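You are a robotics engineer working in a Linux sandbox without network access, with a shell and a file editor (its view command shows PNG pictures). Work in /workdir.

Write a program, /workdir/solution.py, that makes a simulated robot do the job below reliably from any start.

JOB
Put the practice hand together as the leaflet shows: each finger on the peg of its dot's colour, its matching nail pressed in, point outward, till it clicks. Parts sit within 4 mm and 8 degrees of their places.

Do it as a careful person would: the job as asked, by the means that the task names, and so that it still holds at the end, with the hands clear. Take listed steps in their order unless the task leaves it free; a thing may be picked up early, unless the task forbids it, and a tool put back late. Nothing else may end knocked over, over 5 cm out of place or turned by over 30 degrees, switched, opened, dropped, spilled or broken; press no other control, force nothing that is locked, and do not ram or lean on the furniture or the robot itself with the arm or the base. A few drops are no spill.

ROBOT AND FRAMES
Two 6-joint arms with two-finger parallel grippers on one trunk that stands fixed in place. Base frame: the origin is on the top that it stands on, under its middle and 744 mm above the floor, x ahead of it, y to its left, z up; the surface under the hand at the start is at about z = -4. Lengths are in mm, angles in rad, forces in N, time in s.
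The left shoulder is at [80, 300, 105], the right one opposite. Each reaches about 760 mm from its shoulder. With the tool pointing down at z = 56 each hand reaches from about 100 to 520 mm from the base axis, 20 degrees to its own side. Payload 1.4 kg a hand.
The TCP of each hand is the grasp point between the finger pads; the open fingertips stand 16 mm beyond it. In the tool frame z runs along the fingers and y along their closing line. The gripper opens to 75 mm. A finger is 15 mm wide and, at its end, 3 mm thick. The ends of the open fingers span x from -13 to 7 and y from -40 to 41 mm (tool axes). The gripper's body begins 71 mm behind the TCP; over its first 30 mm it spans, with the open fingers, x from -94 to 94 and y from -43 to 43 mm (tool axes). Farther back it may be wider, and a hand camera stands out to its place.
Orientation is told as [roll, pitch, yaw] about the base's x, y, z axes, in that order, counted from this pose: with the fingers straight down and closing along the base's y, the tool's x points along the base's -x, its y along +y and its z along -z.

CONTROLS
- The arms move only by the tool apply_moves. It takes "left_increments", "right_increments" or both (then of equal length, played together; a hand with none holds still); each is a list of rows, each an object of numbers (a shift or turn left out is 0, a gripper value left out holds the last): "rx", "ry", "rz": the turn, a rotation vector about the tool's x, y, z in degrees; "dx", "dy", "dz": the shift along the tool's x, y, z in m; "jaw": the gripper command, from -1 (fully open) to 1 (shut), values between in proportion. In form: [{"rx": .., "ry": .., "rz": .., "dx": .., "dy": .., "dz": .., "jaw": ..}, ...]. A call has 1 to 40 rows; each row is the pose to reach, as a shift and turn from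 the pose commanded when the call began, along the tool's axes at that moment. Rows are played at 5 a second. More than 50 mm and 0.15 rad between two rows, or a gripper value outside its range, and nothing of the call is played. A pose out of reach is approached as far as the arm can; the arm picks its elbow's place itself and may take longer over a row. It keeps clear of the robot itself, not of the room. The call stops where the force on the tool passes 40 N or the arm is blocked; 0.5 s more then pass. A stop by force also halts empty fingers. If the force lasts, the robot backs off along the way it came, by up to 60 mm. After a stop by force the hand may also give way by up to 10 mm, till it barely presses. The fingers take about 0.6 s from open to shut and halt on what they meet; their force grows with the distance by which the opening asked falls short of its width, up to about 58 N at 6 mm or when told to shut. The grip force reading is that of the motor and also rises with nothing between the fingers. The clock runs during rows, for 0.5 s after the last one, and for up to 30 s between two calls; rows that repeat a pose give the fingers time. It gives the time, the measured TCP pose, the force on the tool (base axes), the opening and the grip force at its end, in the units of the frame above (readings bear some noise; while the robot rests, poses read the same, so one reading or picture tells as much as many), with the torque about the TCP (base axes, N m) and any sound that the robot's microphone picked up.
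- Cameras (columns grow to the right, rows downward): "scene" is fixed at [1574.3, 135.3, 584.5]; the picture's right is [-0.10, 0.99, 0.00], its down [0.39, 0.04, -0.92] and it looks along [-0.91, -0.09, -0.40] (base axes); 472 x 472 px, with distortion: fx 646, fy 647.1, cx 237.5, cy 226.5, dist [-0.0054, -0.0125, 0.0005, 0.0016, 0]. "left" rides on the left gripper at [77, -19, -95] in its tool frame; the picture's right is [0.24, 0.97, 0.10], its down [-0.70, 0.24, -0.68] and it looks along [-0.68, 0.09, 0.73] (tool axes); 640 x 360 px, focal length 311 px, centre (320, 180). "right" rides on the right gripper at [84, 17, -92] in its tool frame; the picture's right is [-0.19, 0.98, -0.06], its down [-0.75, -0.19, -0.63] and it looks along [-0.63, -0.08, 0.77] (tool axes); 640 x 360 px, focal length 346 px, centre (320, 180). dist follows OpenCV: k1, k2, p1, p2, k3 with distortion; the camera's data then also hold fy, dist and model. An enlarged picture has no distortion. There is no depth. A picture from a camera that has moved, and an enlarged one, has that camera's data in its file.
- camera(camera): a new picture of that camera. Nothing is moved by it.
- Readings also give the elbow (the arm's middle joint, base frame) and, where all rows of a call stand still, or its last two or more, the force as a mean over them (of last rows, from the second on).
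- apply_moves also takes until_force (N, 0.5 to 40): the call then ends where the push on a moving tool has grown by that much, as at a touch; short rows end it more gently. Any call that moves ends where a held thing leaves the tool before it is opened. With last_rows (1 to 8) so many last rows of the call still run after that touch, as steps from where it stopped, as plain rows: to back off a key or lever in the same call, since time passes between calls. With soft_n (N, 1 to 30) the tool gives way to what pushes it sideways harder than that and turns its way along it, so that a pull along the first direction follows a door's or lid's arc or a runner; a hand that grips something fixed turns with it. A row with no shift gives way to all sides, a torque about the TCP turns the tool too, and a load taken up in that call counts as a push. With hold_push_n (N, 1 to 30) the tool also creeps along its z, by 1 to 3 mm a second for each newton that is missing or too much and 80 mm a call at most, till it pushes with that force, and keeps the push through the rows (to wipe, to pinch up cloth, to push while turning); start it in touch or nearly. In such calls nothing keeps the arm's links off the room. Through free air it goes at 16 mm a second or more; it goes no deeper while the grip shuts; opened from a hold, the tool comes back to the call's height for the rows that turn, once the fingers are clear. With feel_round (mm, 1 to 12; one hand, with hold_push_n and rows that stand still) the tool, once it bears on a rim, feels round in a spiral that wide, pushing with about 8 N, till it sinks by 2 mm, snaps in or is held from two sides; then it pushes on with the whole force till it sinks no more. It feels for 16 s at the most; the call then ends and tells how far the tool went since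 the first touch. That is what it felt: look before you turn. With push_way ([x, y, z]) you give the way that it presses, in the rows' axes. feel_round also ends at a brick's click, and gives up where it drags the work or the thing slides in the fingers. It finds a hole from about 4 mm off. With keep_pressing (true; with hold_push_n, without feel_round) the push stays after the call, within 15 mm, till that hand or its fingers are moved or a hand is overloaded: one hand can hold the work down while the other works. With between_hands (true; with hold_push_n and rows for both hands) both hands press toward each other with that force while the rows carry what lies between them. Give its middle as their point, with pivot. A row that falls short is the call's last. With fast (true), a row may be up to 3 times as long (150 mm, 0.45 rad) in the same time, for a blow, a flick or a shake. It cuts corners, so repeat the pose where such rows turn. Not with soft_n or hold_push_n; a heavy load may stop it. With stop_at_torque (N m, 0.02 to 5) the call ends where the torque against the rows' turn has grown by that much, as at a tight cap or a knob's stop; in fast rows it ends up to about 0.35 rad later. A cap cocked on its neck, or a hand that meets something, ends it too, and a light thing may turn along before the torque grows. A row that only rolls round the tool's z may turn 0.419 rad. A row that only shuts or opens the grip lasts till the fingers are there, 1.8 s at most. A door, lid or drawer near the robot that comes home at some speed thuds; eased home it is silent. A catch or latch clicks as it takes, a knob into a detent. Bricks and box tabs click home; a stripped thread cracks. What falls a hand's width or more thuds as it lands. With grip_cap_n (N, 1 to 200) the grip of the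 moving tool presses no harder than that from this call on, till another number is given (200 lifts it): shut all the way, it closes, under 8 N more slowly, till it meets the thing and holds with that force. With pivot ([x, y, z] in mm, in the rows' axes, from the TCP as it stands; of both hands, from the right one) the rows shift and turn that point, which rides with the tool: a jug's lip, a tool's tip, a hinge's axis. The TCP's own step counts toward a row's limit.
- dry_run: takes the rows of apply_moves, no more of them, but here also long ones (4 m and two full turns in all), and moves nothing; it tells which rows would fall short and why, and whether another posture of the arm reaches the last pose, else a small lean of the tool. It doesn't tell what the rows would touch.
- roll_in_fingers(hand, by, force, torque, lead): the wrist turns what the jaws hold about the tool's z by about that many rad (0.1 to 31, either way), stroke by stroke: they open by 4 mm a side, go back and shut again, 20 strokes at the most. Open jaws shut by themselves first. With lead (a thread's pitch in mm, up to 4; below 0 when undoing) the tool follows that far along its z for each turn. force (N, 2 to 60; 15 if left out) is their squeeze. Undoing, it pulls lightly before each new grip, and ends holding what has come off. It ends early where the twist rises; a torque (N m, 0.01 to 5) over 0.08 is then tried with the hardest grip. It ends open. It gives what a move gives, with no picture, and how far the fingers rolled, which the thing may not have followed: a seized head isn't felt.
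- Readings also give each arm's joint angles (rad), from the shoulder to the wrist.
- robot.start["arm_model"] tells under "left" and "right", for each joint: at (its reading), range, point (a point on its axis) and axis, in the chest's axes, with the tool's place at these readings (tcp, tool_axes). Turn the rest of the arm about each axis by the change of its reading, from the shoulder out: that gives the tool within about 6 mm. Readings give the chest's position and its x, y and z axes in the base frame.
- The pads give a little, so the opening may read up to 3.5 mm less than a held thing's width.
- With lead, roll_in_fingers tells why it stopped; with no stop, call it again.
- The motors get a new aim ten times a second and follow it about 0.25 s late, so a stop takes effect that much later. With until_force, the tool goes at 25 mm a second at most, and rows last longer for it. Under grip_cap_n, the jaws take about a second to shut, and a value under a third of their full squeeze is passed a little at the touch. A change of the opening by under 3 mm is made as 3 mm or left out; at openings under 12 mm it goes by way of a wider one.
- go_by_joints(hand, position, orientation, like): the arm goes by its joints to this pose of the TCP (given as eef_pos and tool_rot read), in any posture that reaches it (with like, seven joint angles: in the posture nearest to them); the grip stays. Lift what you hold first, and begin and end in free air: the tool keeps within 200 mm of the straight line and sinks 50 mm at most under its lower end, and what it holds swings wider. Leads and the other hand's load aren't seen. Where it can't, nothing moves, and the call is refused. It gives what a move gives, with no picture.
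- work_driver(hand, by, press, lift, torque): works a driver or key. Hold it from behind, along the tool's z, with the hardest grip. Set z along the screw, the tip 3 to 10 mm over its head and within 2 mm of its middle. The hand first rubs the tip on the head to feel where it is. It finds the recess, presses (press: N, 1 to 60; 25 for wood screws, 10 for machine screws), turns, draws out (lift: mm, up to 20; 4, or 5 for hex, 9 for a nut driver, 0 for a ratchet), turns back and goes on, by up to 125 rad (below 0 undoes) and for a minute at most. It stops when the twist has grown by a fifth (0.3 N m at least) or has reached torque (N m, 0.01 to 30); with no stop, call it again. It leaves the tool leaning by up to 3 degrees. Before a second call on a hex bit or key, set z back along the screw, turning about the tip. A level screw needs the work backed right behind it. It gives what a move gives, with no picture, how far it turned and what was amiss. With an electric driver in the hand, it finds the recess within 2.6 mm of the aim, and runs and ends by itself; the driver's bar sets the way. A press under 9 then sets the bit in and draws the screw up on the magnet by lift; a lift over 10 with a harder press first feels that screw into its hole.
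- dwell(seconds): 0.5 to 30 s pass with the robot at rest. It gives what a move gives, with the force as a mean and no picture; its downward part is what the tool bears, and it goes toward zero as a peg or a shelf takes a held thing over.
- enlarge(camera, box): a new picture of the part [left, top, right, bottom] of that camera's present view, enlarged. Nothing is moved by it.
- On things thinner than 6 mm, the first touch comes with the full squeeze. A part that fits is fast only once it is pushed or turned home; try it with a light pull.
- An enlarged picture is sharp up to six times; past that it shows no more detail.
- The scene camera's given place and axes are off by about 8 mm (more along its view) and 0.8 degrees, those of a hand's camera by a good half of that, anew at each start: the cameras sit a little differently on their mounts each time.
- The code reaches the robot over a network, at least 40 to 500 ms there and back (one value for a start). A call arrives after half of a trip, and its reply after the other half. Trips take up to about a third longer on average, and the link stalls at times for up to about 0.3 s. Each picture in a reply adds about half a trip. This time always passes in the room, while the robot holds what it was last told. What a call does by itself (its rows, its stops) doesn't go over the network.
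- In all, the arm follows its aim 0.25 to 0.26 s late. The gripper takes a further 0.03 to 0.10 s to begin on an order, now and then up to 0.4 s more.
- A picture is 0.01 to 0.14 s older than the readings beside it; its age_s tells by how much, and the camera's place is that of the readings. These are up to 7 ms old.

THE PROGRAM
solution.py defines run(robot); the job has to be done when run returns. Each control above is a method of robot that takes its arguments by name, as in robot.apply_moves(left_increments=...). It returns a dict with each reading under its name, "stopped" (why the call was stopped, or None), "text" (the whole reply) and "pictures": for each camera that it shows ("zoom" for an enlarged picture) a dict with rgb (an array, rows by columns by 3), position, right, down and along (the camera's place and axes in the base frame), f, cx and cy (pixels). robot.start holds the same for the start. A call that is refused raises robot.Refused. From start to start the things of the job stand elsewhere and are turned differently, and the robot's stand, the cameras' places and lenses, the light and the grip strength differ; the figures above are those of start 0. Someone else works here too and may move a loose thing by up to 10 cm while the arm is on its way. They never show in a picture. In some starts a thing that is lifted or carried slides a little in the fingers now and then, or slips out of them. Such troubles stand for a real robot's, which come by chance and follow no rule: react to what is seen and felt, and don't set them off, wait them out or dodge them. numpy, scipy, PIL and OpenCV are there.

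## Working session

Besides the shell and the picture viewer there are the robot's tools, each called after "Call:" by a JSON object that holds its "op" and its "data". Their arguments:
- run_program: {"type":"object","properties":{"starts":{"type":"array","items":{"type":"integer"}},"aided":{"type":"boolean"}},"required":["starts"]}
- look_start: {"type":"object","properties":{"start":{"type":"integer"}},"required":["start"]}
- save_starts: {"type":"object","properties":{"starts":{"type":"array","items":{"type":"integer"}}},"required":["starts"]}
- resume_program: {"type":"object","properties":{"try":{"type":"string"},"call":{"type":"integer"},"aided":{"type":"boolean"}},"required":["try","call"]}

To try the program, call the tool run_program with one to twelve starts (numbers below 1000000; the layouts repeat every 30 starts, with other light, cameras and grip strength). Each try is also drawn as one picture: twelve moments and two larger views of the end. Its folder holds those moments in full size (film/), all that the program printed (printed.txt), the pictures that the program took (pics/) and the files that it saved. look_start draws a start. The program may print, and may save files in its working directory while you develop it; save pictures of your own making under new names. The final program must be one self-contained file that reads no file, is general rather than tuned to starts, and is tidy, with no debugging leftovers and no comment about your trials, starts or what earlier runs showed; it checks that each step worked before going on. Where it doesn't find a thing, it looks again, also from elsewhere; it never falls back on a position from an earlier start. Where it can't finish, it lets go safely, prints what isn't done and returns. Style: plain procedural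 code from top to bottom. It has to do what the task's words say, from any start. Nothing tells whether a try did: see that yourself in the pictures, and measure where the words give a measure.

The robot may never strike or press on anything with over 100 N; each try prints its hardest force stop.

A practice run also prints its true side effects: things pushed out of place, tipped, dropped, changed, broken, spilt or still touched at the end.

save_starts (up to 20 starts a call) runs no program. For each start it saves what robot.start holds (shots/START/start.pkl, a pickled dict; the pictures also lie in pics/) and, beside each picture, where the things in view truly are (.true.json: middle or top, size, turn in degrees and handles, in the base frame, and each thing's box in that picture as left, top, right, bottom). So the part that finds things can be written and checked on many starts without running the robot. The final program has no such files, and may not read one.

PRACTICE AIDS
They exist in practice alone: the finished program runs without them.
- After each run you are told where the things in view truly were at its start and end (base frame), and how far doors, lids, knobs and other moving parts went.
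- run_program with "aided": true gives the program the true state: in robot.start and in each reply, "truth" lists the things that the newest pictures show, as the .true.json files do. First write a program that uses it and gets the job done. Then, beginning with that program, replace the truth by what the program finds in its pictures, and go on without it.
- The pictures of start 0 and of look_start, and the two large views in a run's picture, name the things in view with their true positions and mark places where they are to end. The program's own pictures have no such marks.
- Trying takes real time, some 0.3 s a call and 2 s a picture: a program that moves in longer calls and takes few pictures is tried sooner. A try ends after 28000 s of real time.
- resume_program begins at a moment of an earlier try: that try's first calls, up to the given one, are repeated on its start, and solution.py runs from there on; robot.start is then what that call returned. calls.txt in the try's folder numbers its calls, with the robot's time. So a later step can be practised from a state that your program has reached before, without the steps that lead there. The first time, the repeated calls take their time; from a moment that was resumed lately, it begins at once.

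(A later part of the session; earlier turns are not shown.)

```bash
cd /workdir && cat dev/core/20_shapes.py dev/core/30_arm.py
```

```text
# ---------------------------------------------------------------- the kit's shapes, at size 1
# A finger's origin is the mouth of its socket, a nail's the end of its tab; both point along -y.

PAINT = {'table': (170, 145, 185), 'black': (45, 45, 48), 'jaw': (40, 40, 42),
         'skin': (210, 150, 110), 'slot': (80, 45, 25), 'grey': (185, 185, 185),
         'dim': (125, 122, 122), 'white': (220, 215, 210), 'red': (190, 25, 30), 'yellow': (220, 175, 25),
         'teal': (25, 150, 135), 'blue': (35, 70, 190), 'purple': (95, 35, 160)}
PAINTS = list(PAINT)
FINGER = {'teal': (95.5, 9.82, 51.1), 'blue': (88.5, 9.39, 47.6), 'yellow': (83.5, 9.6, 45.1),
          'purple': (69.5, 8.54, 37.8), 'red': (65.5, 11.22, 35.7)}  # length, half width, knuckle
NAIL = {'teal': 7.5, 'blue': 7.16, 'yellow': 7.35, 'purple': 6.51, 'red': 8.56}  # half width
PEG = {'teal': (-2.13, -11.95, 5), 'blue': (-26.66, -8.91, -9), 'yellow': (22.37, -6.74, 19),
       'purple': (-50.27, -0.57, -25), 'red': (44.26, 36.66, 52)}  # x, y, degrees on the board
PLATE_TOP, PEG_HEIGHT, STAND_FLOOR = 12.0, 11.05, 13.3
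SOCKET_FROM_ROOT, SLOT_FROM_TIP, NAIL_BED, TAB_LENGTH = 12.0, 10.5, 12.0, 5.0
FINGER_TOP, NAIL_TOP = 20.9, 9.1
FINGER_SECTION = [(.452, 0), (.787, .1), (.956, .248), (1, .555), (.943, .768), (.785, .902), (.427, 1)]
NAIL_SECTION = [(.666, 0), (.958, .222), (1, .592), (.937, .774), (.666, .941), (.235, 1)]
NAIL_RINGS = [(8.21, .52, 5.18, 7.98), (6.53, .839, 5, 8.68), (2.52, 1, 5, 9.08), (-7.52, 1, 5, 9.1),
              (-14.53, .823, 4.9, 8.56), (-19.57, .522, 5.08, 7.75), (-21.56, .252, 5.34, 7.07)]
PALM = [(-44.5, 14.6, 14.8), (-55.2, 21.2, 18.5), (-56.2, 48.8, 18.6), (-40.4, 101.4, 16.8),
        (8.1, 99.8, 15.2), (28.6, 67.3, 21.6), (26.4, 14.7, 15.2), (-48.3, 14.6, 25.5),
        (-55.9, 21.7, 27.6), (-56.4, 38, 31.1), (-54.8, 61.4, 33.4), (-47.5, 78.6, 37.2),
        (-40.1, 101.4, 36), (11.3, 102.6, 36.4), (26.5, 67.5, 37.3), (28.1, 40.1, 31.9),
        (26.8, 20, 30.4), (30.3, 14.7, 26.1), (-12.8, 14.7, 30.8), (-44.5, 18.6, 33.7),
        (17.5, 17.4, 32.8), (-11.7, 22.9, 36.7), (-48.3, 49.1, 39.4), (14.6, 50.2, 39.9),
        (-12, 60, 44.3), (-31.8, 102.2, 46.2), (1.2, 99.5, 47.9)]
STEP_PANEL = np.array([(-174, 200), (-105, 190), (-125, 134), (-196, 146)])
PANELS = [('black', [(80, 16), (172, 16), (172, 105), (80, 105)]), ('black', STEP_PANEL),
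          ('black', [(-58.6, 109), (38.4, 95.5), (9.4, 17), (-89.6, 36)])]  # x, z on the leaflet's face
PANELS += [('dim', STEP_PANEL + shift) for shift in ((100, 0), (201, 0), (302, 0), (-5, -113))]
# Cuts through a jaw: z; back x, front x and y of its inner face; the same of its outer face.
JAW = [(16.3, -5, 3.7, .56, -5, 5.64, 2.19), (14.72, -5.7, 6.01, -.06, -6, 6.11, 3),
       (-11.77, -29.11, 11, .75, -25, 6.18, 7.68), (-26.96, -42.97, 8.2, 1.9, -36, 6.52, 13.7),
       (-53.87, -67.89, 10.77, 3.43, -55, 6.27, 25.18), (-66, -78, -20, 4.8, -75, -1.6, 29.8)]
JAW_TIP = 16.3


def solid(corners, paint, trust=0.0, lead=0.0):
    """A convex piece. Its outline weighs `trust` in a fit; it shows through `lead` mm of cover."""
    corners = np.asarray(corners, float)
    faces = np.unique(ConvexHull(corners).equations.round(5), axis=0)
    return dict(corners=corners, faces=faces, paint=PAINTS.index(paint), trust=trust, lead=lead)


def block(*levels):
    """The corners of stacked rectangles, each given as half width, half length and height."""
    return np.array([(i * x, j * y, z) for x, y, z in levels for i in (-1, 1) for j in (-1, 1)])


def rounded_block(x, y, low, high, radius):
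    ways = np.array([unit(np.array(w)) for w in itertools.product((0, 1), repeat=3) if any(w)])
    corner = np.array([x, y, (high - low) / 2]) - radius + radius * ways
    return np.vstack([corner * s for s in itertools.product((-1, 1), repeat=3)]) + [0, 0, (low + high) / 2]


def rings(section, half_width, rows):
    """Cuts through a part, each given as y, share of the width, and lowest and highest z."""
    x, t = np.vstack([section, np.array(section) * [-1, 1]]).T
    return [np.c_[x * share * half_width, x * 0 + y, low + t * (high - low)] for y, share, low, high in rows]


def seat_of(name):
    """The thing that takes this finger or nail, and the part's pose on it."""
    colour, kind = name.split()
    if kind == 'finger':
        x, y, degrees = PEG[colour]
        return 'board', at(x, y, PLATE_TOP, np.radians(degrees))
    y = SOCKET_FROM_ROOT + SLOT_FROM_TIP - FINGER[colour][0]
    return colour + ' finger', at(0, y, NAIL_BED - TAB_LENGTH)


def on_leaflet(x, z):
    return np.array([x, z * np.tan(np.pi / 6) - 99, z])


def finger_shape(colour):
    length, half_width, knuckle = FINGER[colour]
    rows = [(0, .732, 2.12, 16.88), (3.53, .944, 0, 19.72), (11.54, 1, 0, 20.73), (26.13, .943, 0, 18.91),
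            (knuckle - 4.94, .915, 0, 18), (knuckle, .963, 0, 18.6), (knuckle + 4.25, .886, 0, 17),
            (length - 21.3, .867, 0, 15.45), (length - 18.9, .847, 0, 12.05), (length - 5, .81, 0, 12.05),
            (length - 1.5, .64, 1.07, 11.08), (length, .378, 3.08, 9.06)]
    cuts = rings(FINGER_SECTION, half_width, [(SOCKET_FROM_ROOT - r[0],) + r[1:] for r in rows])
    a = np.arange(20) * np.pi / 10
    dot = [(4.18 * np.cos(t), SOCKET_FROM_ROOT - 11.5 + 4.18 * np.sin(t), z)
           for t in a for z in (FINGER_TOP - .63, FINGER_TOP)]
    slot = block((2.34, 4.84, 11.08), (2.34, 4.84, 11.1)) + [0, seat_of(colour + ' nail')[1][1, 3], 0]
    pieces = [solid(np.vstack(pair), 'skin', .6) for pair in zip(cuts, cuts[1:])]
    pieces += [solid(dot, colour, 1, 2), solid(slot, 'slot', .6, 3)]
    rough = [np.vstack([cuts[k][[0, 2, 4, 6, 7, 9, 11, 13]] for k in part]) for part in ((0, 2, 7), (8, 9, 11))]
    return pieces, [solid(corners, 'skin') for corners in rough]


def shape_of(name):
    """A thing's pieces as the cameras see them, and as the arms keep clear of them."""
    colour, kind = name.split()[0], name.split()[-1]
    if kind == 'finger':
        return finger_shape(colour)
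    if kind == 'nail':
        pieces = [solid(np.vstack(rings(NAIL_SECTION, NAIL[colour], NAIL_RINGS)), colour, 1),
                  solid(block((1.4, 3.9, 0), (2, 4.5, 1.2), (2, 4.5, TAB_LENGTH)), 'white', .5)]
        rough = rings([(1, 0), (1, 1)], NAIL[colour], NAIL_RINGS[::2])
        return pieces, [solid(np.vstack(rough), colour), pieces[1]]
    if kind == 'board':
        peg = block((3.04, 8.04, 0), (3.04, 8.04, 9), (1.86, 6.86, PEG_HEIGHT))
        pegs = [solid(moved(seat_of(c + ' finger')[1], peg), c, 1) for c in COLOURS]
        palm = solid(PALM, 'skin', .1)
        pieces = [solid(rounded_block(103, 115, 2.1, PLATE_TOP, 2.85), 'black', .4),
                  solid(rounded_block(32.2, 7.1, PLATE_TOP, 52.1, 5.7) + [-14.1, 106.2, 0], 'white', .1)]
        rough = [solid(block((103, 115, 0), (103, 115, PLATE_TOP)), 'black'),
                 solid(block((32, 7, 0), (32, 7, 52)) + [-14, 106, 0], 'white')]
        return pieces + pegs + [palm], rough + pegs + [palm]
    if kind == 'holder':
        plate = solid(rounded_block(45, 97.5, 0, 5.1, 1.3), 'grey', .3)
        return [plate], [solid(block((45, 97.5, 0), (45, 97.5, 5), (40, 84, 23)), 'grey')]
    tent = np.array([(x, y, z) for x in (-210, 210) for y, z in ((-99, 0), (54, 265), (96, 0))])
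    panels = [solid([on_leaflet(x, z) - (0, d, 0) for x, z in corners for d in (0, .1)], paint, .1, 2)
              for paint, corners in PANELS]
    return [solid(tent, 'white', .05)] + panels, [solid(tent * [1.04, 1.08, 1.05], 'white')]


def jaw_cuts(opening):
    """The corners of the cuts through both jaws, in the tool frame: jaw, cut, corner, xyz."""
    cuts = np.array([[(a, y, z), (b, y, z), (c, w, z), (d, w, z)] for z, a, b, y, c, d, w in JAW])
    cuts = cuts + [0, opening / 2, 0]
    return np.array([cuts, cuts * [1, -1, 1]])


@functools.lru_cache(8)
def jaw_shape(opening):
    return [solid(np.vstack(pair), 'jaw', 1.0 if pair[1][0, 2] > -60 else 0.0)
            for jaw in jaw_cuts(opening) for pair in zip(jaw, jaw[1:])]


# ---------------------------------------------------------------- the arms
# A posture is: azimuth, shoulder (from upright), elbow, wrist pitch, wrist side, roll.

USEFUL_RANGE = [-2, -0.4, 0.2, -0.5, -1.1, -3], [2, 2, 3, 2, 1.1, 3]  # elbow bent, hand over the table


def read_tool(reply, hand):
    rotation = Rotation.from_euler('xyz', reply[hand + '_tool_rot']).as_matrix()
    return pose(rotation, reply[hand + '_eef_pos']) @ DOWN


def describe_arm(start, hand):
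    model = start['arm_model'][hand]
    lift = np.array([0, 0, start['chest position'][2]])
    point, axis = np.array(model['point']) + lift, np.array(model['axis'])
    tool = pose(np.array(model['tool_axes']).T, np.array(model['tcp']) + lift)
    wrist = point[6] + axis[6] * ((point[5] - point[6]) @ axis[6])
    arm = dict(foot=np.r_[point[0, :2], point[1, 2]], out=np.linalg.norm(point[1, :2] - point[0, :2]),
               lengths=np.linalg.norm([point[3] - point[1], point[4] - point[3], wrist - point[4]], axis=1),
               wrist=moved(np.linalg.inv(tool), wrist))
    used = [0, 1, 3, 4, 5, 6]
    sense = np.sign([axis[0, 2], 1, 1, 1, axis[5] @ np.cross(wrist - point[4], axis[4]), -axis[6] @ tool[:3, 2]])
    room = np.array(model['range'])[used] - np.array(model['at'])[used, None]
    arm['range'] = np.clip(np.sort(posture(arm, tool)[:, None] + sense[:, None] * room).T, *USEFUL_RANGE).T
    picture = start['pictures'][hand]
    axes = Rotation.from_matrix(np.c_[picture['right'], picture['down'], picture['along']]).as_matrix()
    arm['mount'] = np.linalg.inv(read_tool(start, hand)) @ pose(axes, picture['position'])
    return arm


def posture(arm, tool, stretch=False):
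    """The posture in which the arm reads this tool pose. If it is too far: None, or the arm stretched."""
    wrist = moved(tool, arm['wrist']) - arm['foot']
    azimuth = np.arctan2(wrist[1], wrist[0])
    flat = at(yaw=-azimuth)[:3, :3]
    (r, _, z), (x, _, along) = flat @ wrist, (flat @ tool[:3, :3]).T
    upper, fore, neck = arm['lengths']
    side, slope = np.arcsin(np.clip(along[1], -1, 1)), np.pi - np.arctan2(along[0], -along[2])
    r, z = r - arm['out'] - neck * np.sin(slope), z - neck * np.cos(slope)
    span = np.hypot(r, z)
    if stretch:
        span = min(span, upper + fore - 0.01)
    if not abs(upper - fore) < span < upper + fore:
        return None
    shoulder = np.arctan2(r, z) - np.arccos((upper ** 2 + span ** 2 - fore ** 2) / (2 * upper * span))
    elbow = np.pi - np.arccos((upper ** 2 + fore ** 2 - span ** 2) / (2 * upper * fore))
    x = x @ (turn(1, slope) @ turn(0, -side))[:3, :3]
    return np.array([azimuth, shoulder, elbow, slope - shoulder - elbow, side, np.arctan2(-x[1], x[0])])


def skeleton(arm, q):
    """The tool pose of a posture, and a point on each joint's axis with that axis."""
    T = at(*arm['foot'], q[0])
    points, axes = [T[:3, 3]], [T[:3, 2]]
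    T = T @ at(arm['out'])
    for angle, length in zip(q[1:4], arm['lengths']):
        points.append(T[:3, 3])
        axes.append(T[:3, 1])
        T = T @ twist([length * np.sin(angle), 0, length * np.cos(angle), 0, angle, 0])
    T = T @ turn(0, -q[4])
    tool = T @ at(yaw=-q[5]) @ at(*-arm['wrist'])
    return tool, np.array(points + [T[:3, 3]] * 2), np.array(axes + [-T[:3, 0], -T[:3, 2]])


def weight_torque(points, axes, place):
    """The torque on each joint, in N m, of one newton that pulls down at a place."""
    lever = place - points
    return (lever[:, 0] * axes[:, 1] - lever[:, 1] * axes[:, 0]) / 1000


def true_skeleton(hand, q, x=None):
    """Where the arm truly is when it reads this posture."""
    arm, error = ARMS[hand], unknowns(hand, x)
    tool, points, axes = skeleton(arm, q)
    loads = ((1, 10, (points[1] + points[2]) / 2), (2, 10, (points[2] + points[3]) / 2),
             (3, 4, points[4]), (5, 8, moved(tool, (-35, 0, -100))))
    torque = sum(n * weight_torque(points, axes, place) * (np.arange(6) <= joint) for joint, n, place in loads)
    tool, points, axes = skeleton(arm, q + error[JOINTS] + np.repeat(FLEX + error[SAG], 3) * torque)
    stand = at(*arm['foot']) @ twist(error[BASE]) @ at(*-arm['foot'])
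    return stand @ tool @ twist(error[WOBBLE]), moved(stand, points), axes


def within_range(arm, q, spare):
    return q is not None and (q > arm['range'][:, 0] + spare).all() and (q < arm['range'][:, 1] - spare).all()


def reach(hand, tool, spare=0.04):
    """The posture that truly puts the tool at a pose, or None if the joints cannot take it."""
    arm, guess = ARMS[hand], tool
    if np.linalg.norm(moved(tool, arm['wrist']) - arm['foot']) > arm['out'] + arm['lengths'].sum() + 25:
        return None
    for _ in range(3):
        q = posture(arm, guess, stretch=True)
        if not within_range(arm, q, -0.25):
            return None
        guess = tool @ np.linalg.inv(true_skeleton(hand, q)[0]) @ guess
    q = posture(arm, guess)
    return q if within_range(arm, q, spare) else None


# ---------------------------------------------------------------- what is believed

# An arm's unknown errors: joint zeros, stand, sag, camera bracket, and what is left in one posture.
JOINTS, BASE, SAG, LENS, WOBBLE = slice(0, 6), slice(6, 12), slice(12, 14), slice(14, 20), slice(20, 26)
FLEX = np.array([0.001, 0.014])  # rad per N m, of the large joints and of the wrist
WOBBLE_SPREAD = [.4, .4, .3, .002, .002, .0025]
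ARM_SPREAD = ([.01, .012, .012, .045, .03, .04] + [10, 6, 8, .005, .017, .004] + [.0004, .003]
              + [3.5, 3.5, 6, .004, .004, .004] + WOBBLE_SPREAD)
PARTS = [colour + kind for kind in (' finger', ' nail') for colour in COLOURS]
NAMES = ['board', 'holder', 'leaflet'] + PARTS
SHAPES = {name: shape_of(name) for name in NAMES}


def begin_belief():
    spreads = {'left': ARM_SPREAD, 'right': ARM_SPREAD, 'size': [.05, .05], **{name: [0] * 6 for name in NAMES}}
    ends = np.cumsum([len(s) for s in spreads.values()])
    BELIEF['slot'] = {key: np.arange(end - len(s), end) for (key, s), end in zip(spreads.items(), ends)}
    BELIEF['x'] = np.zeros(ends[-1])
    BELIEF['cov'] = np.diag(np.concatenate(list(spreads.values())) ** 2)
    BELIEF['floor'] = TALLEST
    for record in (THINGS, DONE, TRIED, SOUNDS):
        record.clear()
    MISSING.update(dict.fromkeys(NAMES, 0))


def unknowns(key, x=None):
    return (BELIEF['x'] if x is None else x)[BELIEF['slot'][key]]


def size_of(name, x=None):
    """The kit has one size, the leaflet another."""
    return 1 + unknowns('size', x)[int(name == 'leaflet')]


def restart(slot, spread):
    BELIEF['x'][slot] = BELIEF['cov'][slot] = BELIEF['cov'][:, slot] = 0
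    BELIEF['cov'][slot, slot] = np.square(spread)


def put(name, parent, local, spread):
    """Believe that a thing has this pose on the table (parent None), on a thing or in a hand."""
    THINGS[name] = dict(parent=parent, local=local)
    restart(BELIEF['slot'][name], 0)
    loosen(name, spread)


def loosen(name, spread):
    """Allow for shifts and turns of a thing: in the axes of the tool that holds it, or across, along and up."""
    slot, parent, local = BELIEF['slot'][name], THINGS[name]['parent'], THINGS[name]['local']
    axes = np.kron(np.eye(2), (local if parent in HANDS else at(yaw=-heading(local)) @ local)[:3, :3])
    BELIEF['cov'][np.ix_(slot, slot)] += axes.T * np.square(spread) @ axes


def local_pose(name, x=None):
    return THINGS[name]['local'] @ twist(unknowns(name, x))


def place_of(name, x=None):
    """The map from the shape of a hand or a thing to the world: its pose, with the kit's size."""
    if name in HANDS:
        return true_skeleton(name, ARMS[name]['q'], x)[0]
    parent = THINGS[name]['parent']
    T = place_of(parent, x) @ local_pose(name, x) if parent else local_pose(name, x)
    return T if parent in NAMES else T @ scaled(size_of(name, x))


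def carriers(name):
    """The thing itself and all that carries it."""
    return [name] + carriers(THINGS[name]['parent']) if name in THINGS else [name] if name else []


def riders(name):
    """The thing itself and all that it carries."""
    return [other for other in THINGS if name in carriers(other)]
```

```bash
cd /workdir && cat dev/core/40_outline.py dev/core/45_search.py
```

```text
# ---------------------------------------------------------------- measuring by outlines

def tones(rgb):
    """Two hues and a brightness, whose differences do not depend on the light."""
    r, g, b = np.moveaxis(np.log(np.asarray(rgb, np.float32) + 14), -1, 0)
    return np.stack([(r - b) * .707, (r + b - 2 * g) * .408, (r + g + b) * .2], -1)


TONE = tones(list(PAINT.values()))


def pixels(picture, points):
    """Where points of the camera's frame show in a picture."""
    return points[..., :2] / np.maximum(points[..., 2:], 1) * picture['f'] + picture['middle']


def rays(picture, uv):
    return np.c_[(uv - picture['middle']) / picture['f'], np.ones(len(uv))]


def camera_pose(view, x=None):
    hand = view['hand']
    return place_of(hand, x) @ ARMS[hand]['mount'] @ twist(unknowns(hand, x)[LENS])


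def in_camera(view, name, x=None):
    return np.linalg.solve(camera_pose(view, x), place_of(name, x))


def develop(picture):
    return dict(rgb=picture['rgb'], f=picture['f'], middle=np.array([picture['cx'], picture['cy']]) - 0.5,
                size=np.array(picture['rgb'].shape[1::-1]))


def take_view(robot, hand):
    restart(BELIEF['slot'][hand][WOBBLE], WOBBLE_SPREAD)
    picture = develop(listen(robot.camera(camera=hand))['pictures'][hand])
    return dict(hand=hand, pictures=[picture])


def enlarge(robot, view, middle, half_height):
    """Add to a view the enlarged picture around a pixel."""
    size = view['pictures'][0]['size']
    half = size / size[1] * np.clip(half_height, size[1] / 12, size[1] / 2)
    middle = np.clip(middle, half, size - half)
    box = [int(round(v)) for v in np.r_[middle - half, middle + half]]
    view['pictures'].append(develop(listen(robot.enlarge(camera=view['hand'], box=box))['pictures']['zoom']))


def enlarge_on(robot, view, points, border):
    """Add to a view the enlarged picture that holds some places, with a border in mm."""
    picture, seen = view['pictures'][0], moved(np.linalg.inv(camera_pose(view)), points)
    uv = pixels(picture, seen)
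    half = np.ptp(uv, axis=0) / 2 + border * picture['f'] / max(seen[:, 2].mean(), 50)
    enlarge(robot, view, (uv.min(0) + uv.max(0)) / 2, max(half[0] * 9 / 16, half[1]))


def pieces_shown(picture, bodies):
    """The pieces of bodies, each (pieces, pose in the camera), that lie in a picture's field."""
    shown = []
    for index, (pieces, T) in enumerate(bodies):
        back = np.linalg.inv(T)
        for piece in pieces:
            seen = moved(T, piece['corners'])
            uv = pixels(picture, seen)
            if seen[:, 2].max() > 15 and (uv.max(0) > 0).all() and (uv.min(0) < picture['size']).all():
                shown.append((index, piece, back, uv, seen[:, 2]))
    return shown


def first_hits(picture, uv, shown):
    """The paint, the owner and the depth of what each of these pixels shows."""
    way, depth = rays(picture, uv), np.full(len(uv), np.inf)
    paint, owner = np.zeros(len(uv), int), np.full(len(uv), -1)
    for index, piece, back, corners, _ in shown:
        near = np.flatnonzero(((uv >= corners.min(0)) & (uv <= corners.max(0))).all(1))
        if len(near):
            slope = way[near] @ (piece['faces'][:, :3] @ back[:3, :3]).T + 1e-12
            cut = -(piece['faces'] @ back[:, 3]) / slope
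            enter, leave = np.where(slope < 0, cut, 0).max(1), np.where(slope > 0, cut, np.inf).min(1)
            hit = (enter < leave) & (enter - piece['lead'] < depth[near])
            near = near[hit]
            depth[near], paint[near], owner[near] = enter[hit] - piece['lead'], piece['paint'], index
    return paint, owner, depth


def outline(picture, bodies, wanted):
    """Points along the visible outlines of the first `wanted` bodies, each (pieces, pose in the camera).

    A row holds: the point on its body, its pixel, the outward normal, the body, the trust, and
    the paints inside and outside.
    """
    shown, rows = pieces_shown(picture, bodies), [np.zeros((0, 10))]
    for index, piece, _, uv, depth in shown:
        if index >= wanted or piece['trust'] == 0:
            continue
        i = cv2.convexHull(uv.astype(np.float32), returnPoints=False)[:, 0]
        j = np.roll(i, -1)
        length = np.linalg.norm(uv[j] - uv[i], axis=1) * (np.minimum(depth[i], depth[j]) > 10)
        begin = np.r_[0, np.cumsum(length)]
        step = np.clip(begin[-1] / 20, 2, 6)
        along = np.arange(step / 2, begin[-1], step)
        side = np.searchsorted(begin, along, side='right') - 1
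        i, j, share = i[side], j[side], (along - begin[side]) / length[side]
        run = uv[j] - uv[i]
        deep = (share * depth[i] / (share * depth[i] + (1 - share) * depth[j]))[:, None]
        rows.append(np.c_[piece['corners'][i] * (1 - deep) + piece['corners'][j] * deep,
                          uv[i] + share[:, None] * run, run[:, ::-1] * [1, -1] / length[side, None],
                          np.tile([index, piece['trust'], piece['paint']], (len(i), 1))])
    rows = np.vstack(rows)
    rows = rows[((rows[:, 3:5] > 4) & (rows[:, 3:5] < picture['size'] - 5)).all(1)]
    probes = np.vstack([rows[:, 3:5] + k * rows[:, 5:7] for k in (-1.0, 0.3, 2.5)])
    paint, owner, _ = (a.reshape(3, -1) for a in first_hits(picture, probes, shown))
    keep = (owner[0] == rows[:, 7]) & (paint[0] == rows[:, 9]) & (paint[1] == paint[2])
    keep &= np.linalg.norm(TONE[paint[0]] - TONE[paint[2]], axis=1) > 0.12
    return np.c_[rows, paint[2]][keep]


def edges(soft, rows, span):
    """How far along its normal each outline point's edge shows, in pixels, and how clearly."""
    steps, each = np.arange(-span - 4, span + 5), np.arange(len(rows))
    grid = (rows[:, None, 3:5] + steps[:, None] * rows[:, None, 5:7]).astype(np.float32)
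    rgb = cv2.remap(soft, grid, None, cv2.INTER_LINEAR, borderMode=cv2.BORDER_REPLICATE)
    contrast = TONE[rows[:, 9].astype(int)] - TONE[rows[:, 10].astype(int)]
    level = np.einsum('nsk,nk->ns', tones(rgb), contrast / (contrast ** 2).sum(1, keepdims=True))
    level = (level[:, :-2] + level[:, 1:-1] + level[:, 2:]) / 3
    fall = level[:, 1:-5] - level[:, 5:-1]
    best = np.argmax(fall * (1 - 0.4 * (steps[4:-4] / span) ** 2), axis=1)
    near = rgb[each[:, None], best[:, None] + np.arange(9)]
    level = np.einsum('nsk,nk->ns', near, near[:, 1:3].mean(1) - near[:, 6:8].mean(1))
    slope = level[:, :-2] - level[:, 2:]
    peak = np.argmax(slope[:, 1:-1], axis=1) + 1
    a, b, c = slope[each, peak - 1], slope[each, peak], slope[each, peak + 1]
    offset = best - span + peak - 3 + np.clip(0.5 * (a - c) / np.minimum(a - 2 * b + c, -1e-6), -1, 1)
    strength = fall[each, best] * (best > 0) * (best < 2 * span)
    return offset, np.where(strength > 0.2, np.minimum(2 * strength, 1), 0)


def sensitivity(view, name):
    """The unknowns that move a thing in a camera's frame, and how each changes its pose there."""
    slot = np.sort(np.concatenate([BELIEF['slot'][key] for key in {view['hand'], 'size', *carriers(name)}]))
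    nudged = BELIEF['x'] + 1e-5 * np.eye(len(BELIEF['x']))[slot]
    change = np.array([in_camera(view, name, x) for x in nudged]) - in_camera(view, name)
    return slot, change[:, :3].reshape(-1, 12).T / 1e-5


def scene_of(view, names, x=None):
    return [(jaw_shape(ARMS[name]['opening']) if name in HANDS else SHAPES[name][0], in_camera(view, name, x))
            for name in names]


def doubt_of(view, name):
    """How far, in mm, a thing may show from where it is expected in a view."""
    slot, link = sensitivity(view, name)
    corners = corners_of(name)
    J = np.einsum('ijs,nj->nis', link.reshape(3, 4, -1)[:2], np.c_[corners, np.ones(len(corners))])
    return 1 + 2.5 * np.sqrt(((J @ BELIEF['cov'][np.ix_(slot, slot)]) * J).sum((1, 2)).mean())


def fit(view, names, doubt, guess=None):
    """Fit things to a view, from the belief or a guess that has them up to `doubt` mm off.

    Gives the new mean and covariance, and the share of each thing's outline that was found.
    """
    start, cov = BELIEF['x'], BELIEF['cov']
    x, links = start if guess is None else guess, [sensitivity(view, name) for name in names]
    bodies = names + [other for other in [*HANDS, *THINGS] if other not in names]
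    softs = [cv2.GaussianBlur(p['rgb'].astype(np.float32), (0, 0), 0.8) for p in view['pictures']]
    for width in [doubt] + [w for w in doubt * 0.62 ** np.arange(12) if w > 0.5] + [0.4, 0.4]:
        scene = scene_of(view, bodies, x)
        H, g, tally = np.zeros_like(cov), np.zeros_like(x), np.zeros((len(names), 2))
        for picture, soft in zip(view['pictures'], softs):
            found = outline(picture, scene, len(names))
            for index, (slot, link) in enumerate(links):
                rows = found[found[:, 7] == index]
                if not len(rows):
                    continue
                seen = moved(scene[index][1], rows[:, :3])
                zoom = picture['f'] / seen[:, 2]
                trust = rows[:, 8] * np.where((rows[:, 2] < 4.5) & (names[index] in NAMES), 0.5, 1)
                noise = np.hypot(0.5, 0.1 * zoom / trust)
                span = int(np.clip(np.median(np.maximum(width * zoom, 2.5 * noise)), 3, 90))
                offset, clear = edges(soft, rows, span)
                weight = 0.1 * clear * trust / noise ** 2
                weight /= (1 + (offset / np.maximum(1.5 * noise, 0.5 * span * (width > 0.5))) ** 2) ** 2
                normal = rows[:, 5:7]
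                slope = zoom[:, None] * np.c_[normal, -(normal * seen[:, :2]).sum(1) / seen[:, 2]]
                J = (slope[:, :, None] * np.c_[rows[:, :3], np.ones(len(rows))][:, None]).reshape(-1, 12) @ link
                H[np.ix_(slot, slot)] += J.T @ (J * weight[:, None])
                g[slot] += J.T @ (weight * offset)
                tally[index] += trust @ ((clear > 0) & (abs(offset) < 2.2 * noise)), trust.sum()
        gain = np.linalg.solve(np.eye(len(x)) + cov @ H, cov)
        x = start + gain @ (g + H @ (x - start))
    shares = {name: good / count for name, (good, count) in zip(names, tally) if count > 8}
    return x, (gain + gain.T) / 2, shares


def measure(view, names, doubt=None, least=0.5):
    """Update the belief by those of the things that a view confirms, and give their names."""
    names = list(names)
    while names:
        x, cov, shares = fit(view, names, doubt or min(max(doubt_of(view, name) for name in names), 25))
        if all(share >= least for share in shares.values()):
            BELIEF.update(x=x, cov=cov)
            return list(shares)
        names.remove(min(shares, key=shares.get))
    return []


# ---------------------------------------------------------------- finding things by their colours

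ALIKE = {'jaw': 'black', 'dim': 'black', 'white': 'grey', 'slot': 'skin'}
KIND = np.array([PAINTS.index(ALIKE.get(paint, paint)) for paint in PAINTS])
VIVID, HIDDEN = [PAINTS.index(colour) for colour in COLOURS], len(PAINTS)
ON_TABLE, FALLEN = [60, 60, .2, .002, .002, .3], [60, 60, .5, .05, .1, .3]  # how unsure a new find's pose is
FLOORS = {None: 0.0, 'board': PLATE_TOP, 'holder': 5.1}  # what a part may lie on, and its height
# A thing is looked for at patches of one paint: their middles on the thing, and their areas in mm2.
MARKS = {'board': [(-14, 57, 35)], 'holder': [(0, 0, 5)], 'leaflet': [on_leaflet(126, 70), on_leaflet(-20, 70)]}
AREAS = {'board': (3000, 20000), 'holder': (5000, 30000), 'leaflet': (400, 8000),
         'finger': (500, 6000), 'nail': (60, 1200)}


def sharpen(view):
    """Join a view's enlarged pictures into one large picture with the colours of the whole."""
    whole = view['pictures'][0]
    large = dict(f=3 * whole['f'], middle=3 * whole['middle'] + 1, size=3 * whole['size'])
    rgb = cv2.resize(whole['rgb'], None, fx=3, fy=3)
    large['rgb'] = rgb.copy()
    for tile in view['pictures'][1:]:
        zoom = large['f'] / tile['f']
        paste = np.c_[zoom * np.eye(2), large['middle'] - zoom * tile['middle']]
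        part, cover = (cv2.warpAffine(image, paste, rgb.shape[1::-1])
                       for image in (tile['rgb'], np.full(tile['rgb'].shape[:2], 255, np.uint8)))
        part, inside = part[cover == 255], cover == 255
        large['rgb'][inside] = np.minimum(part * np.median((rgb[inside] + 1.0) / (part + 1.0), axis=0), 255)
    view['pictures'] = [large]
    view['kinds'] = kinds_seen(view)
    return view


def kinds_seen(view):
    """The kind of paint that each pixel shows, in the light that the table tells. The jaws hide some."""
    picture = view['pictures'][0]
    tone = tones(cv2.GaussianBlur(picture['rgb'], (0, 0), 1.0))
    some, table = tone[::8, ::8].reshape(-1, 3), TONE[0]
    for _ in range(4):
        table = np.average(some, 0, np.exp(-(((some - table) / [.1, .07, .3]) ** 2).sum(1)) + 1e-9)
    glossy = tones(np.array([PAINT[colour] for colour in COLOURS]) * 0.85 + 55)
    known = np.vstack([TONE, glossy]) + np.float32((table - TONE[0]) * [.5, .3, 1])
    known[0] = table
    kinds = np.r_[KIND, VIVID][np.argmax(tone @ known.T - (known ** 2).sum(1) / 2, axis=2)].astype(np.uint8)
    return blot_out(view, kinds, HANDS, KIND)


def blot_out(view, kinds, names, which, border=1):
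    """A copy of a view's kinds of paint in which the pieces of some kinds of these things are hidden."""
    picture, cover = view['pictures'][0], np.zeros_like(kinds)
    for _, piece, _, uv, depth in pieces_shown(picture, scene_of(view, names)):
        if KIND[piece['paint']] in which:
            hull = cv2.convexHull(np.clip(uv, -20000, 20000).astype(np.int32))
            cv2.fillConvexPoly(cover, hull, 1)
            cv2.polylines(cover, [hull], True, 1, int(2 * border * picture['f'] / max(depth.mean(), 100)) + 1)
    return np.where((cover > 0) & np.isin(kinds, which), HIDDEN, kinds).astype(np.uint8)


def kinds_at(view, uv):
    return cv2.remap(view['kinds'], uv.astype(np.float32), None, cv2.INTER_NEAREST, borderValue=HIDDEN)


def overview(robot, hand):
    """A view that is sharp all over, for finding things."""
    view = take_view(robot, hand)
    size = view['pictures'][0]['size']
    for tile in itertools.product((1, 3, 5), repeat=2):
        enlarge(robot, view, size * tile / 6, size[1] / 6)
    return sharpen(view)


def telling(name, kinds):
    """The kinds of paint as they count for finding a thing: to a part, black and grey are just ground."""
    return kinds * ~np.isin(kinds, [PAINTS.index('black'), PAINTS.index('grey')]) if name in PARTS else kinds


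def pattern(name, lie):
    """Points on and around a thing that lies like this, seen from above, and their kinds of paint."""
    lens, above = dict(f=2000, middle=np.full(2, 500), size=np.full(2, 1000)), DOWN @ at(z=-2000)
    bodies = [(SHAPES[name][0], above @ lie)]
    bodies += [(SHAPES[other][0], above @ lie @ np.linalg.solve(place_of(name), place_of(other)))
               for other in riders(name) if other != name]
    corners = pixels(lens, moved(above @ lie, corners_of(name)))
    step = max(np.ptp(corners, axis=0).max() / 90, 1)
    grid = np.stack(np.meshgrid(*map(np.arange, corners.min(0) - 12 * step, corners.max(0) + 12 * step, [step] * 2)), -1)
    paint, owner, depth = first_hits(lens, grid.reshape(-1, 2), pieces_shown(lens, bodies))
    points = moved(np.linalg.inv(above), rays(lens, grid.reshape(-1, 2)) * np.minimum(depth, 2000)[:, None])
    away = cv2.distanceTransform((owner < 0).astype(np.uint8).reshape(grid.shape[:2]), cv2.DIST_L2, 3).ravel()
    kinds = telling(name, KIND[paint])
    groups = np.where(np.isin(kinds, VIVID), VIVID[0], kinds)
    usable = (owner >= 0) | ((away > 5 / step) & (away < 5 / step + 5) & (name != 'leaflet'))
    members = [np.flatnonzero(usable & (groups == group)) for group in np.unique(groups)]
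    picks = [CHANCE.choice(group, 80) for group in members if len(group) * step ** 2 > 120]
    return points[picks, :], kinds[np.array(picks)]


def likeness(view, points, kinds, spots):
    """How well a pattern fits a view at each of some spots: x, y, z, yaw and size."""
    flat = (points[..., 0] + 1j * points[..., 1]).ravel() * np.exp(1j * spots[:, 3:4])
    world = np.stack([flat.real, flat.imag, points[..., 2].ravel() + 0 * flat.real], -1) * spots[:, None, 4:]
    uv = pixels(view['pictures'][0], moved(np.linalg.inv(camera_pose(view)), world + spots[:, None, :3]))
    seen = kinds_at(view, uv).reshape(-1, *kinds.shape)
    shares = (seen == kinds).mean(2) / np.maximum((seen != HIDDEN).mean(2), 0.6)
    return (shares + 0.05).prod(1) ** (1 / len(kinds)) - 0.05


def blobs(view, name, kind, areas):
    """The patches of a kind of paint that may be this thing: their pixel and what lies under them."""
    picture, camera = view['pictures'][0], camera_pose(view)
    mask = cv2.morphologyEx((view['kinds'] == kind).astype(np.uint8), cv2.MORPH_OPEN, np.ones((3, 3)))
    _, _, stats, middles = cv2.connectedComponentsWithStats(mask)
    fall = np.maximum(-rays(picture, middles) @ camera[2, :3], 0.01)
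    area = stats[:, cv2.CC_STAT_AREA] * (camera[2, 3] / picture['f']) ** 2 / fall ** 3
    middles = middles[(area > areas[0]) & (area < areas[1])]
    large = [other for other in THINGS if other not in PARTS and name in PARTS]
    plates = [(pieces[:1], T) for pieces, T in scene_of(view, large)]
    under = [(large + [None])[owner] for owner in first_hits(picture, middles, pieces_shown(picture, plates))[1]]
    return [(middle, floor) for middle, floor in zip(middles, under) if floor in FLOORS]


def best_spot(view, model, spots, spread):
    """Breed spots from those where a pattern fits best. Gives the best one and how well it fits."""
    for shrink in (1, 1, 1, 0.8, 0.6, 0.4, 0.3, 0.2, 0):
        scores = likeness(view, *model, spots)
        best = spots[np.argsort(-scores)[:5]]
        spots = np.vstack([best, CHANCE.normal(np.repeat(best, 20, axis=0), spread * shrink)])
        if scores.max() < 0.5 - 0.4 * shrink:
            break
    return best[0], scores.max()


def lies(name, parent):
    """The poses in which a thing may rest on a level top, the usual one first."""
    if name not in PARTS:
        return [np.eye(4)]
    if name.endswith('finger'):
        tumbles = [turn(1, quarters * np.pi / 2) for quarters in range(4)]
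    else:
        tumbles = [turn(0, 0.26)] + [turn(1, roll) for roll in (np.pi, 0.72, -0.72, np.pi / 2, -np.pi / 2)]
    rests = [at(z=-moved(T, skin_of(name))[:, 2].min()) @ T for T in tumbles]
    return [at(z=STAND_FLOOR - FLOORS[parent])] * (parent == 'holder') + rests


def likely_places(view, name, fallen):
    """Where a view may show a thing, the likeliest first: what it lies on, its pose, and how unsure that is."""
    colour, sort = name.split()[0], name.split()[-1]
    camera, size = camera_pose(view), size_of(name)
    spread = np.array([4, 4, 0, 0.1, 0.01] if name in PARTS else [14, 14, 0, 0.1, 0.02])
    kind = PAINTS.index({'nail': colour, 'holder': 'grey'}.get(sort, 'skin'))
    view = dict(view, kinds=telling(name, view['kinds']))
    if fallen:
        known = [other for other in THINGS if not MISSING.keys() & carriers(other)]
        view['kinds'] = blot_out(view, view['kinds'], known, [kind, PAINTS.index('skin')], 2)
    patches, places = blobs(view, name, kind, AREAS[sort]), []
    for parent in dict.fromkeys(floor for _, floor in patches):
        for number, lie in enumerate(lies(name, parent)[:None if fallen else 1]):
            model, marks = pattern(name, lie), moved(lie, MARKS.get(name) or [middle_of(name)])
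            doubt = np.multiply(FALLEN, [1, 1, 6, 3, 3, 1]) if fallen and parent else FALLEN if number else ON_TABLE
            for middle in (middle for middle, floor in patches if floor == parent):
                way, spots = camera[:3, :3] @ rays(view['pictures'][0], middle[None])[0], []
                for mark, yaw in itertools.product(marks, np.arange(36) * np.pi / 18):
                    mark = moved(at(z=FLOORS[parent], yaw=yaw), mark) * size
                    x, y, _ = camera[:3, 3] + way * (mark[2] - camera[2, 3]) / way[2] - mark
                    spots.append([x, y, FLOORS[parent] * size, yaw, size])
                spot, score = best_spot(view, model, np.array(spots), spread)
                for flip in (0, np.pi) if name in PARTS else (0,):
                    T = at(*spot[:4]) @ scaled(size) @ at(*marks[0], flip) @ at(*-marks[0]) @ lie
                    places.append((score, parent, T, doubt))
    places = sorted((place for place in places if place[0] > (0.45 if fallen else 0.58)), key=lambda place: -place[0])
    places = [place[1:] for place in places[:20 if fallen else 6]]
    if fallen and seat_of(name)[0] in THINGS:
        places.append((seat_of(name)[0], seat_pose(name) @ scaled(size), [.5, .5, 3, .03, .03, .03]))
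    return places


def places_in_jaws(name):
    """How a held part may sit now: as believed, or squared up between the jaws, by its width or its height."""
    hand, local = THINGS[name]['parent'], local_pose(name)
    middle, along = moved(local, middle_of(name) * size_of(name) + 2.5 * UP * name.endswith('nail')), local[:3, 1]
    pivot = middle + along * (along @ ((0, 0, 11) - middle))
    poses = [local]
    for axis in np.vstack([local[:3, ::2].T, -local[:3, ::2].T]):
        if axis[1] > 0.3:
            square = unit(np.cross(axis, (0, 1, 0)) + 1e-9) * np.arccos(min(axis[1], 1))
            poses += [twist([*pivot * (1, 0, 1), 0, swing, 0]) @ twist([0, 0, 0, *square]) @ at(*-pivot) @ local
                      for swing in (0, -0.35, 0.35)]
    return [(hand, place_of(hand) @ T @ scaled(size_of(name)), [4, .7, 4, .1, .15, .08]) for T in poses]


def misfit(view, name, x):
    """How much of a thing shows other paints than it should. A finger's dot counts most."""
    picture, bodies = view['pictures'][0], scene_of(view, dict.fromkeys([name, *HANDS, *THINGS]), x)
    corners = pixels(picture, moved(bodies[0][1], corners_of(name)))
    uv = np.stack(np.meshgrid(*np.linspace(corners.min(0), corners.max(0), 90).T), -1)
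    paint, owner, _ = first_hits(picture, uv.reshape(-1, 2), pieces_shown(picture, bodies))
    seen = kinds_at(view, uv).ravel()
    own = (owner == 0) & (seen != HIDDEN)
    weight = np.where(np.isin(paint, VIVID) | np.isin(seen, VIVID), *((5, 1) if name.endswith('finger') else (2, 0)))
    return ((seen != KIND[paint]) * weight)[own].sum() / max(own.sum(), 1)


def choose(view, name, places, least):
    """Fit a thing to a view from each of some places, and believe the best fit if it is good enough."""
    belief, things = dict(BELIEF), dict(THINGS)
    best = -np.inf, belief, things
    for parent, T, spread in places:
        BELIEF.update(x=belief['x'].copy(), cov=belief['cov'].copy())
        local = rigid(np.linalg.solve(place_of(parent), T) if parent else T)
        if not (name not in MISSING and THINGS[name]['parent'] == parent not in HANDS
                and abs(moved(T - place_of(name), corners_of(name))).max() < doubt_of(view, name) + 2):
            put(name, parent, local, spread)
        guess = BELIEF['x'].copy()
        guess[BELIEF['slot'][name]] = untwist(np.linalg.solve(THINGS[name]['local'], local))
        x, cov, shares = fit(view, [name], 5 if name in PARTS else 20, guess)
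        wrong = misfit(view, name, x) if name in PARTS else 0
        if shares.get(name, 0) > max(least, best[0] + wrong) and (wrong < 0.18 or name.endswith('nail')):
            best = shares[name] - wrong, dict(x=x, cov=cov), dict(THINGS)
        THINGS.clear()
        THINGS.update(things)
    BELIEF.update(best[1])
    THINGS.update(best[2])
    return best[2] is not things


def find(view, name):
    """Look for a thing all over a view. A part that has gone missing may lie any way up."""
    fallen = name in PARTS and name in MISSING and (name in THINGS or MISSING[name] > 2)
    least = {'finger': 0.76, 'nail': 0.65}.get(name.split()[-1], 0.55)
    return choose(view, name, likely_places(view, name, fallen), least)
```

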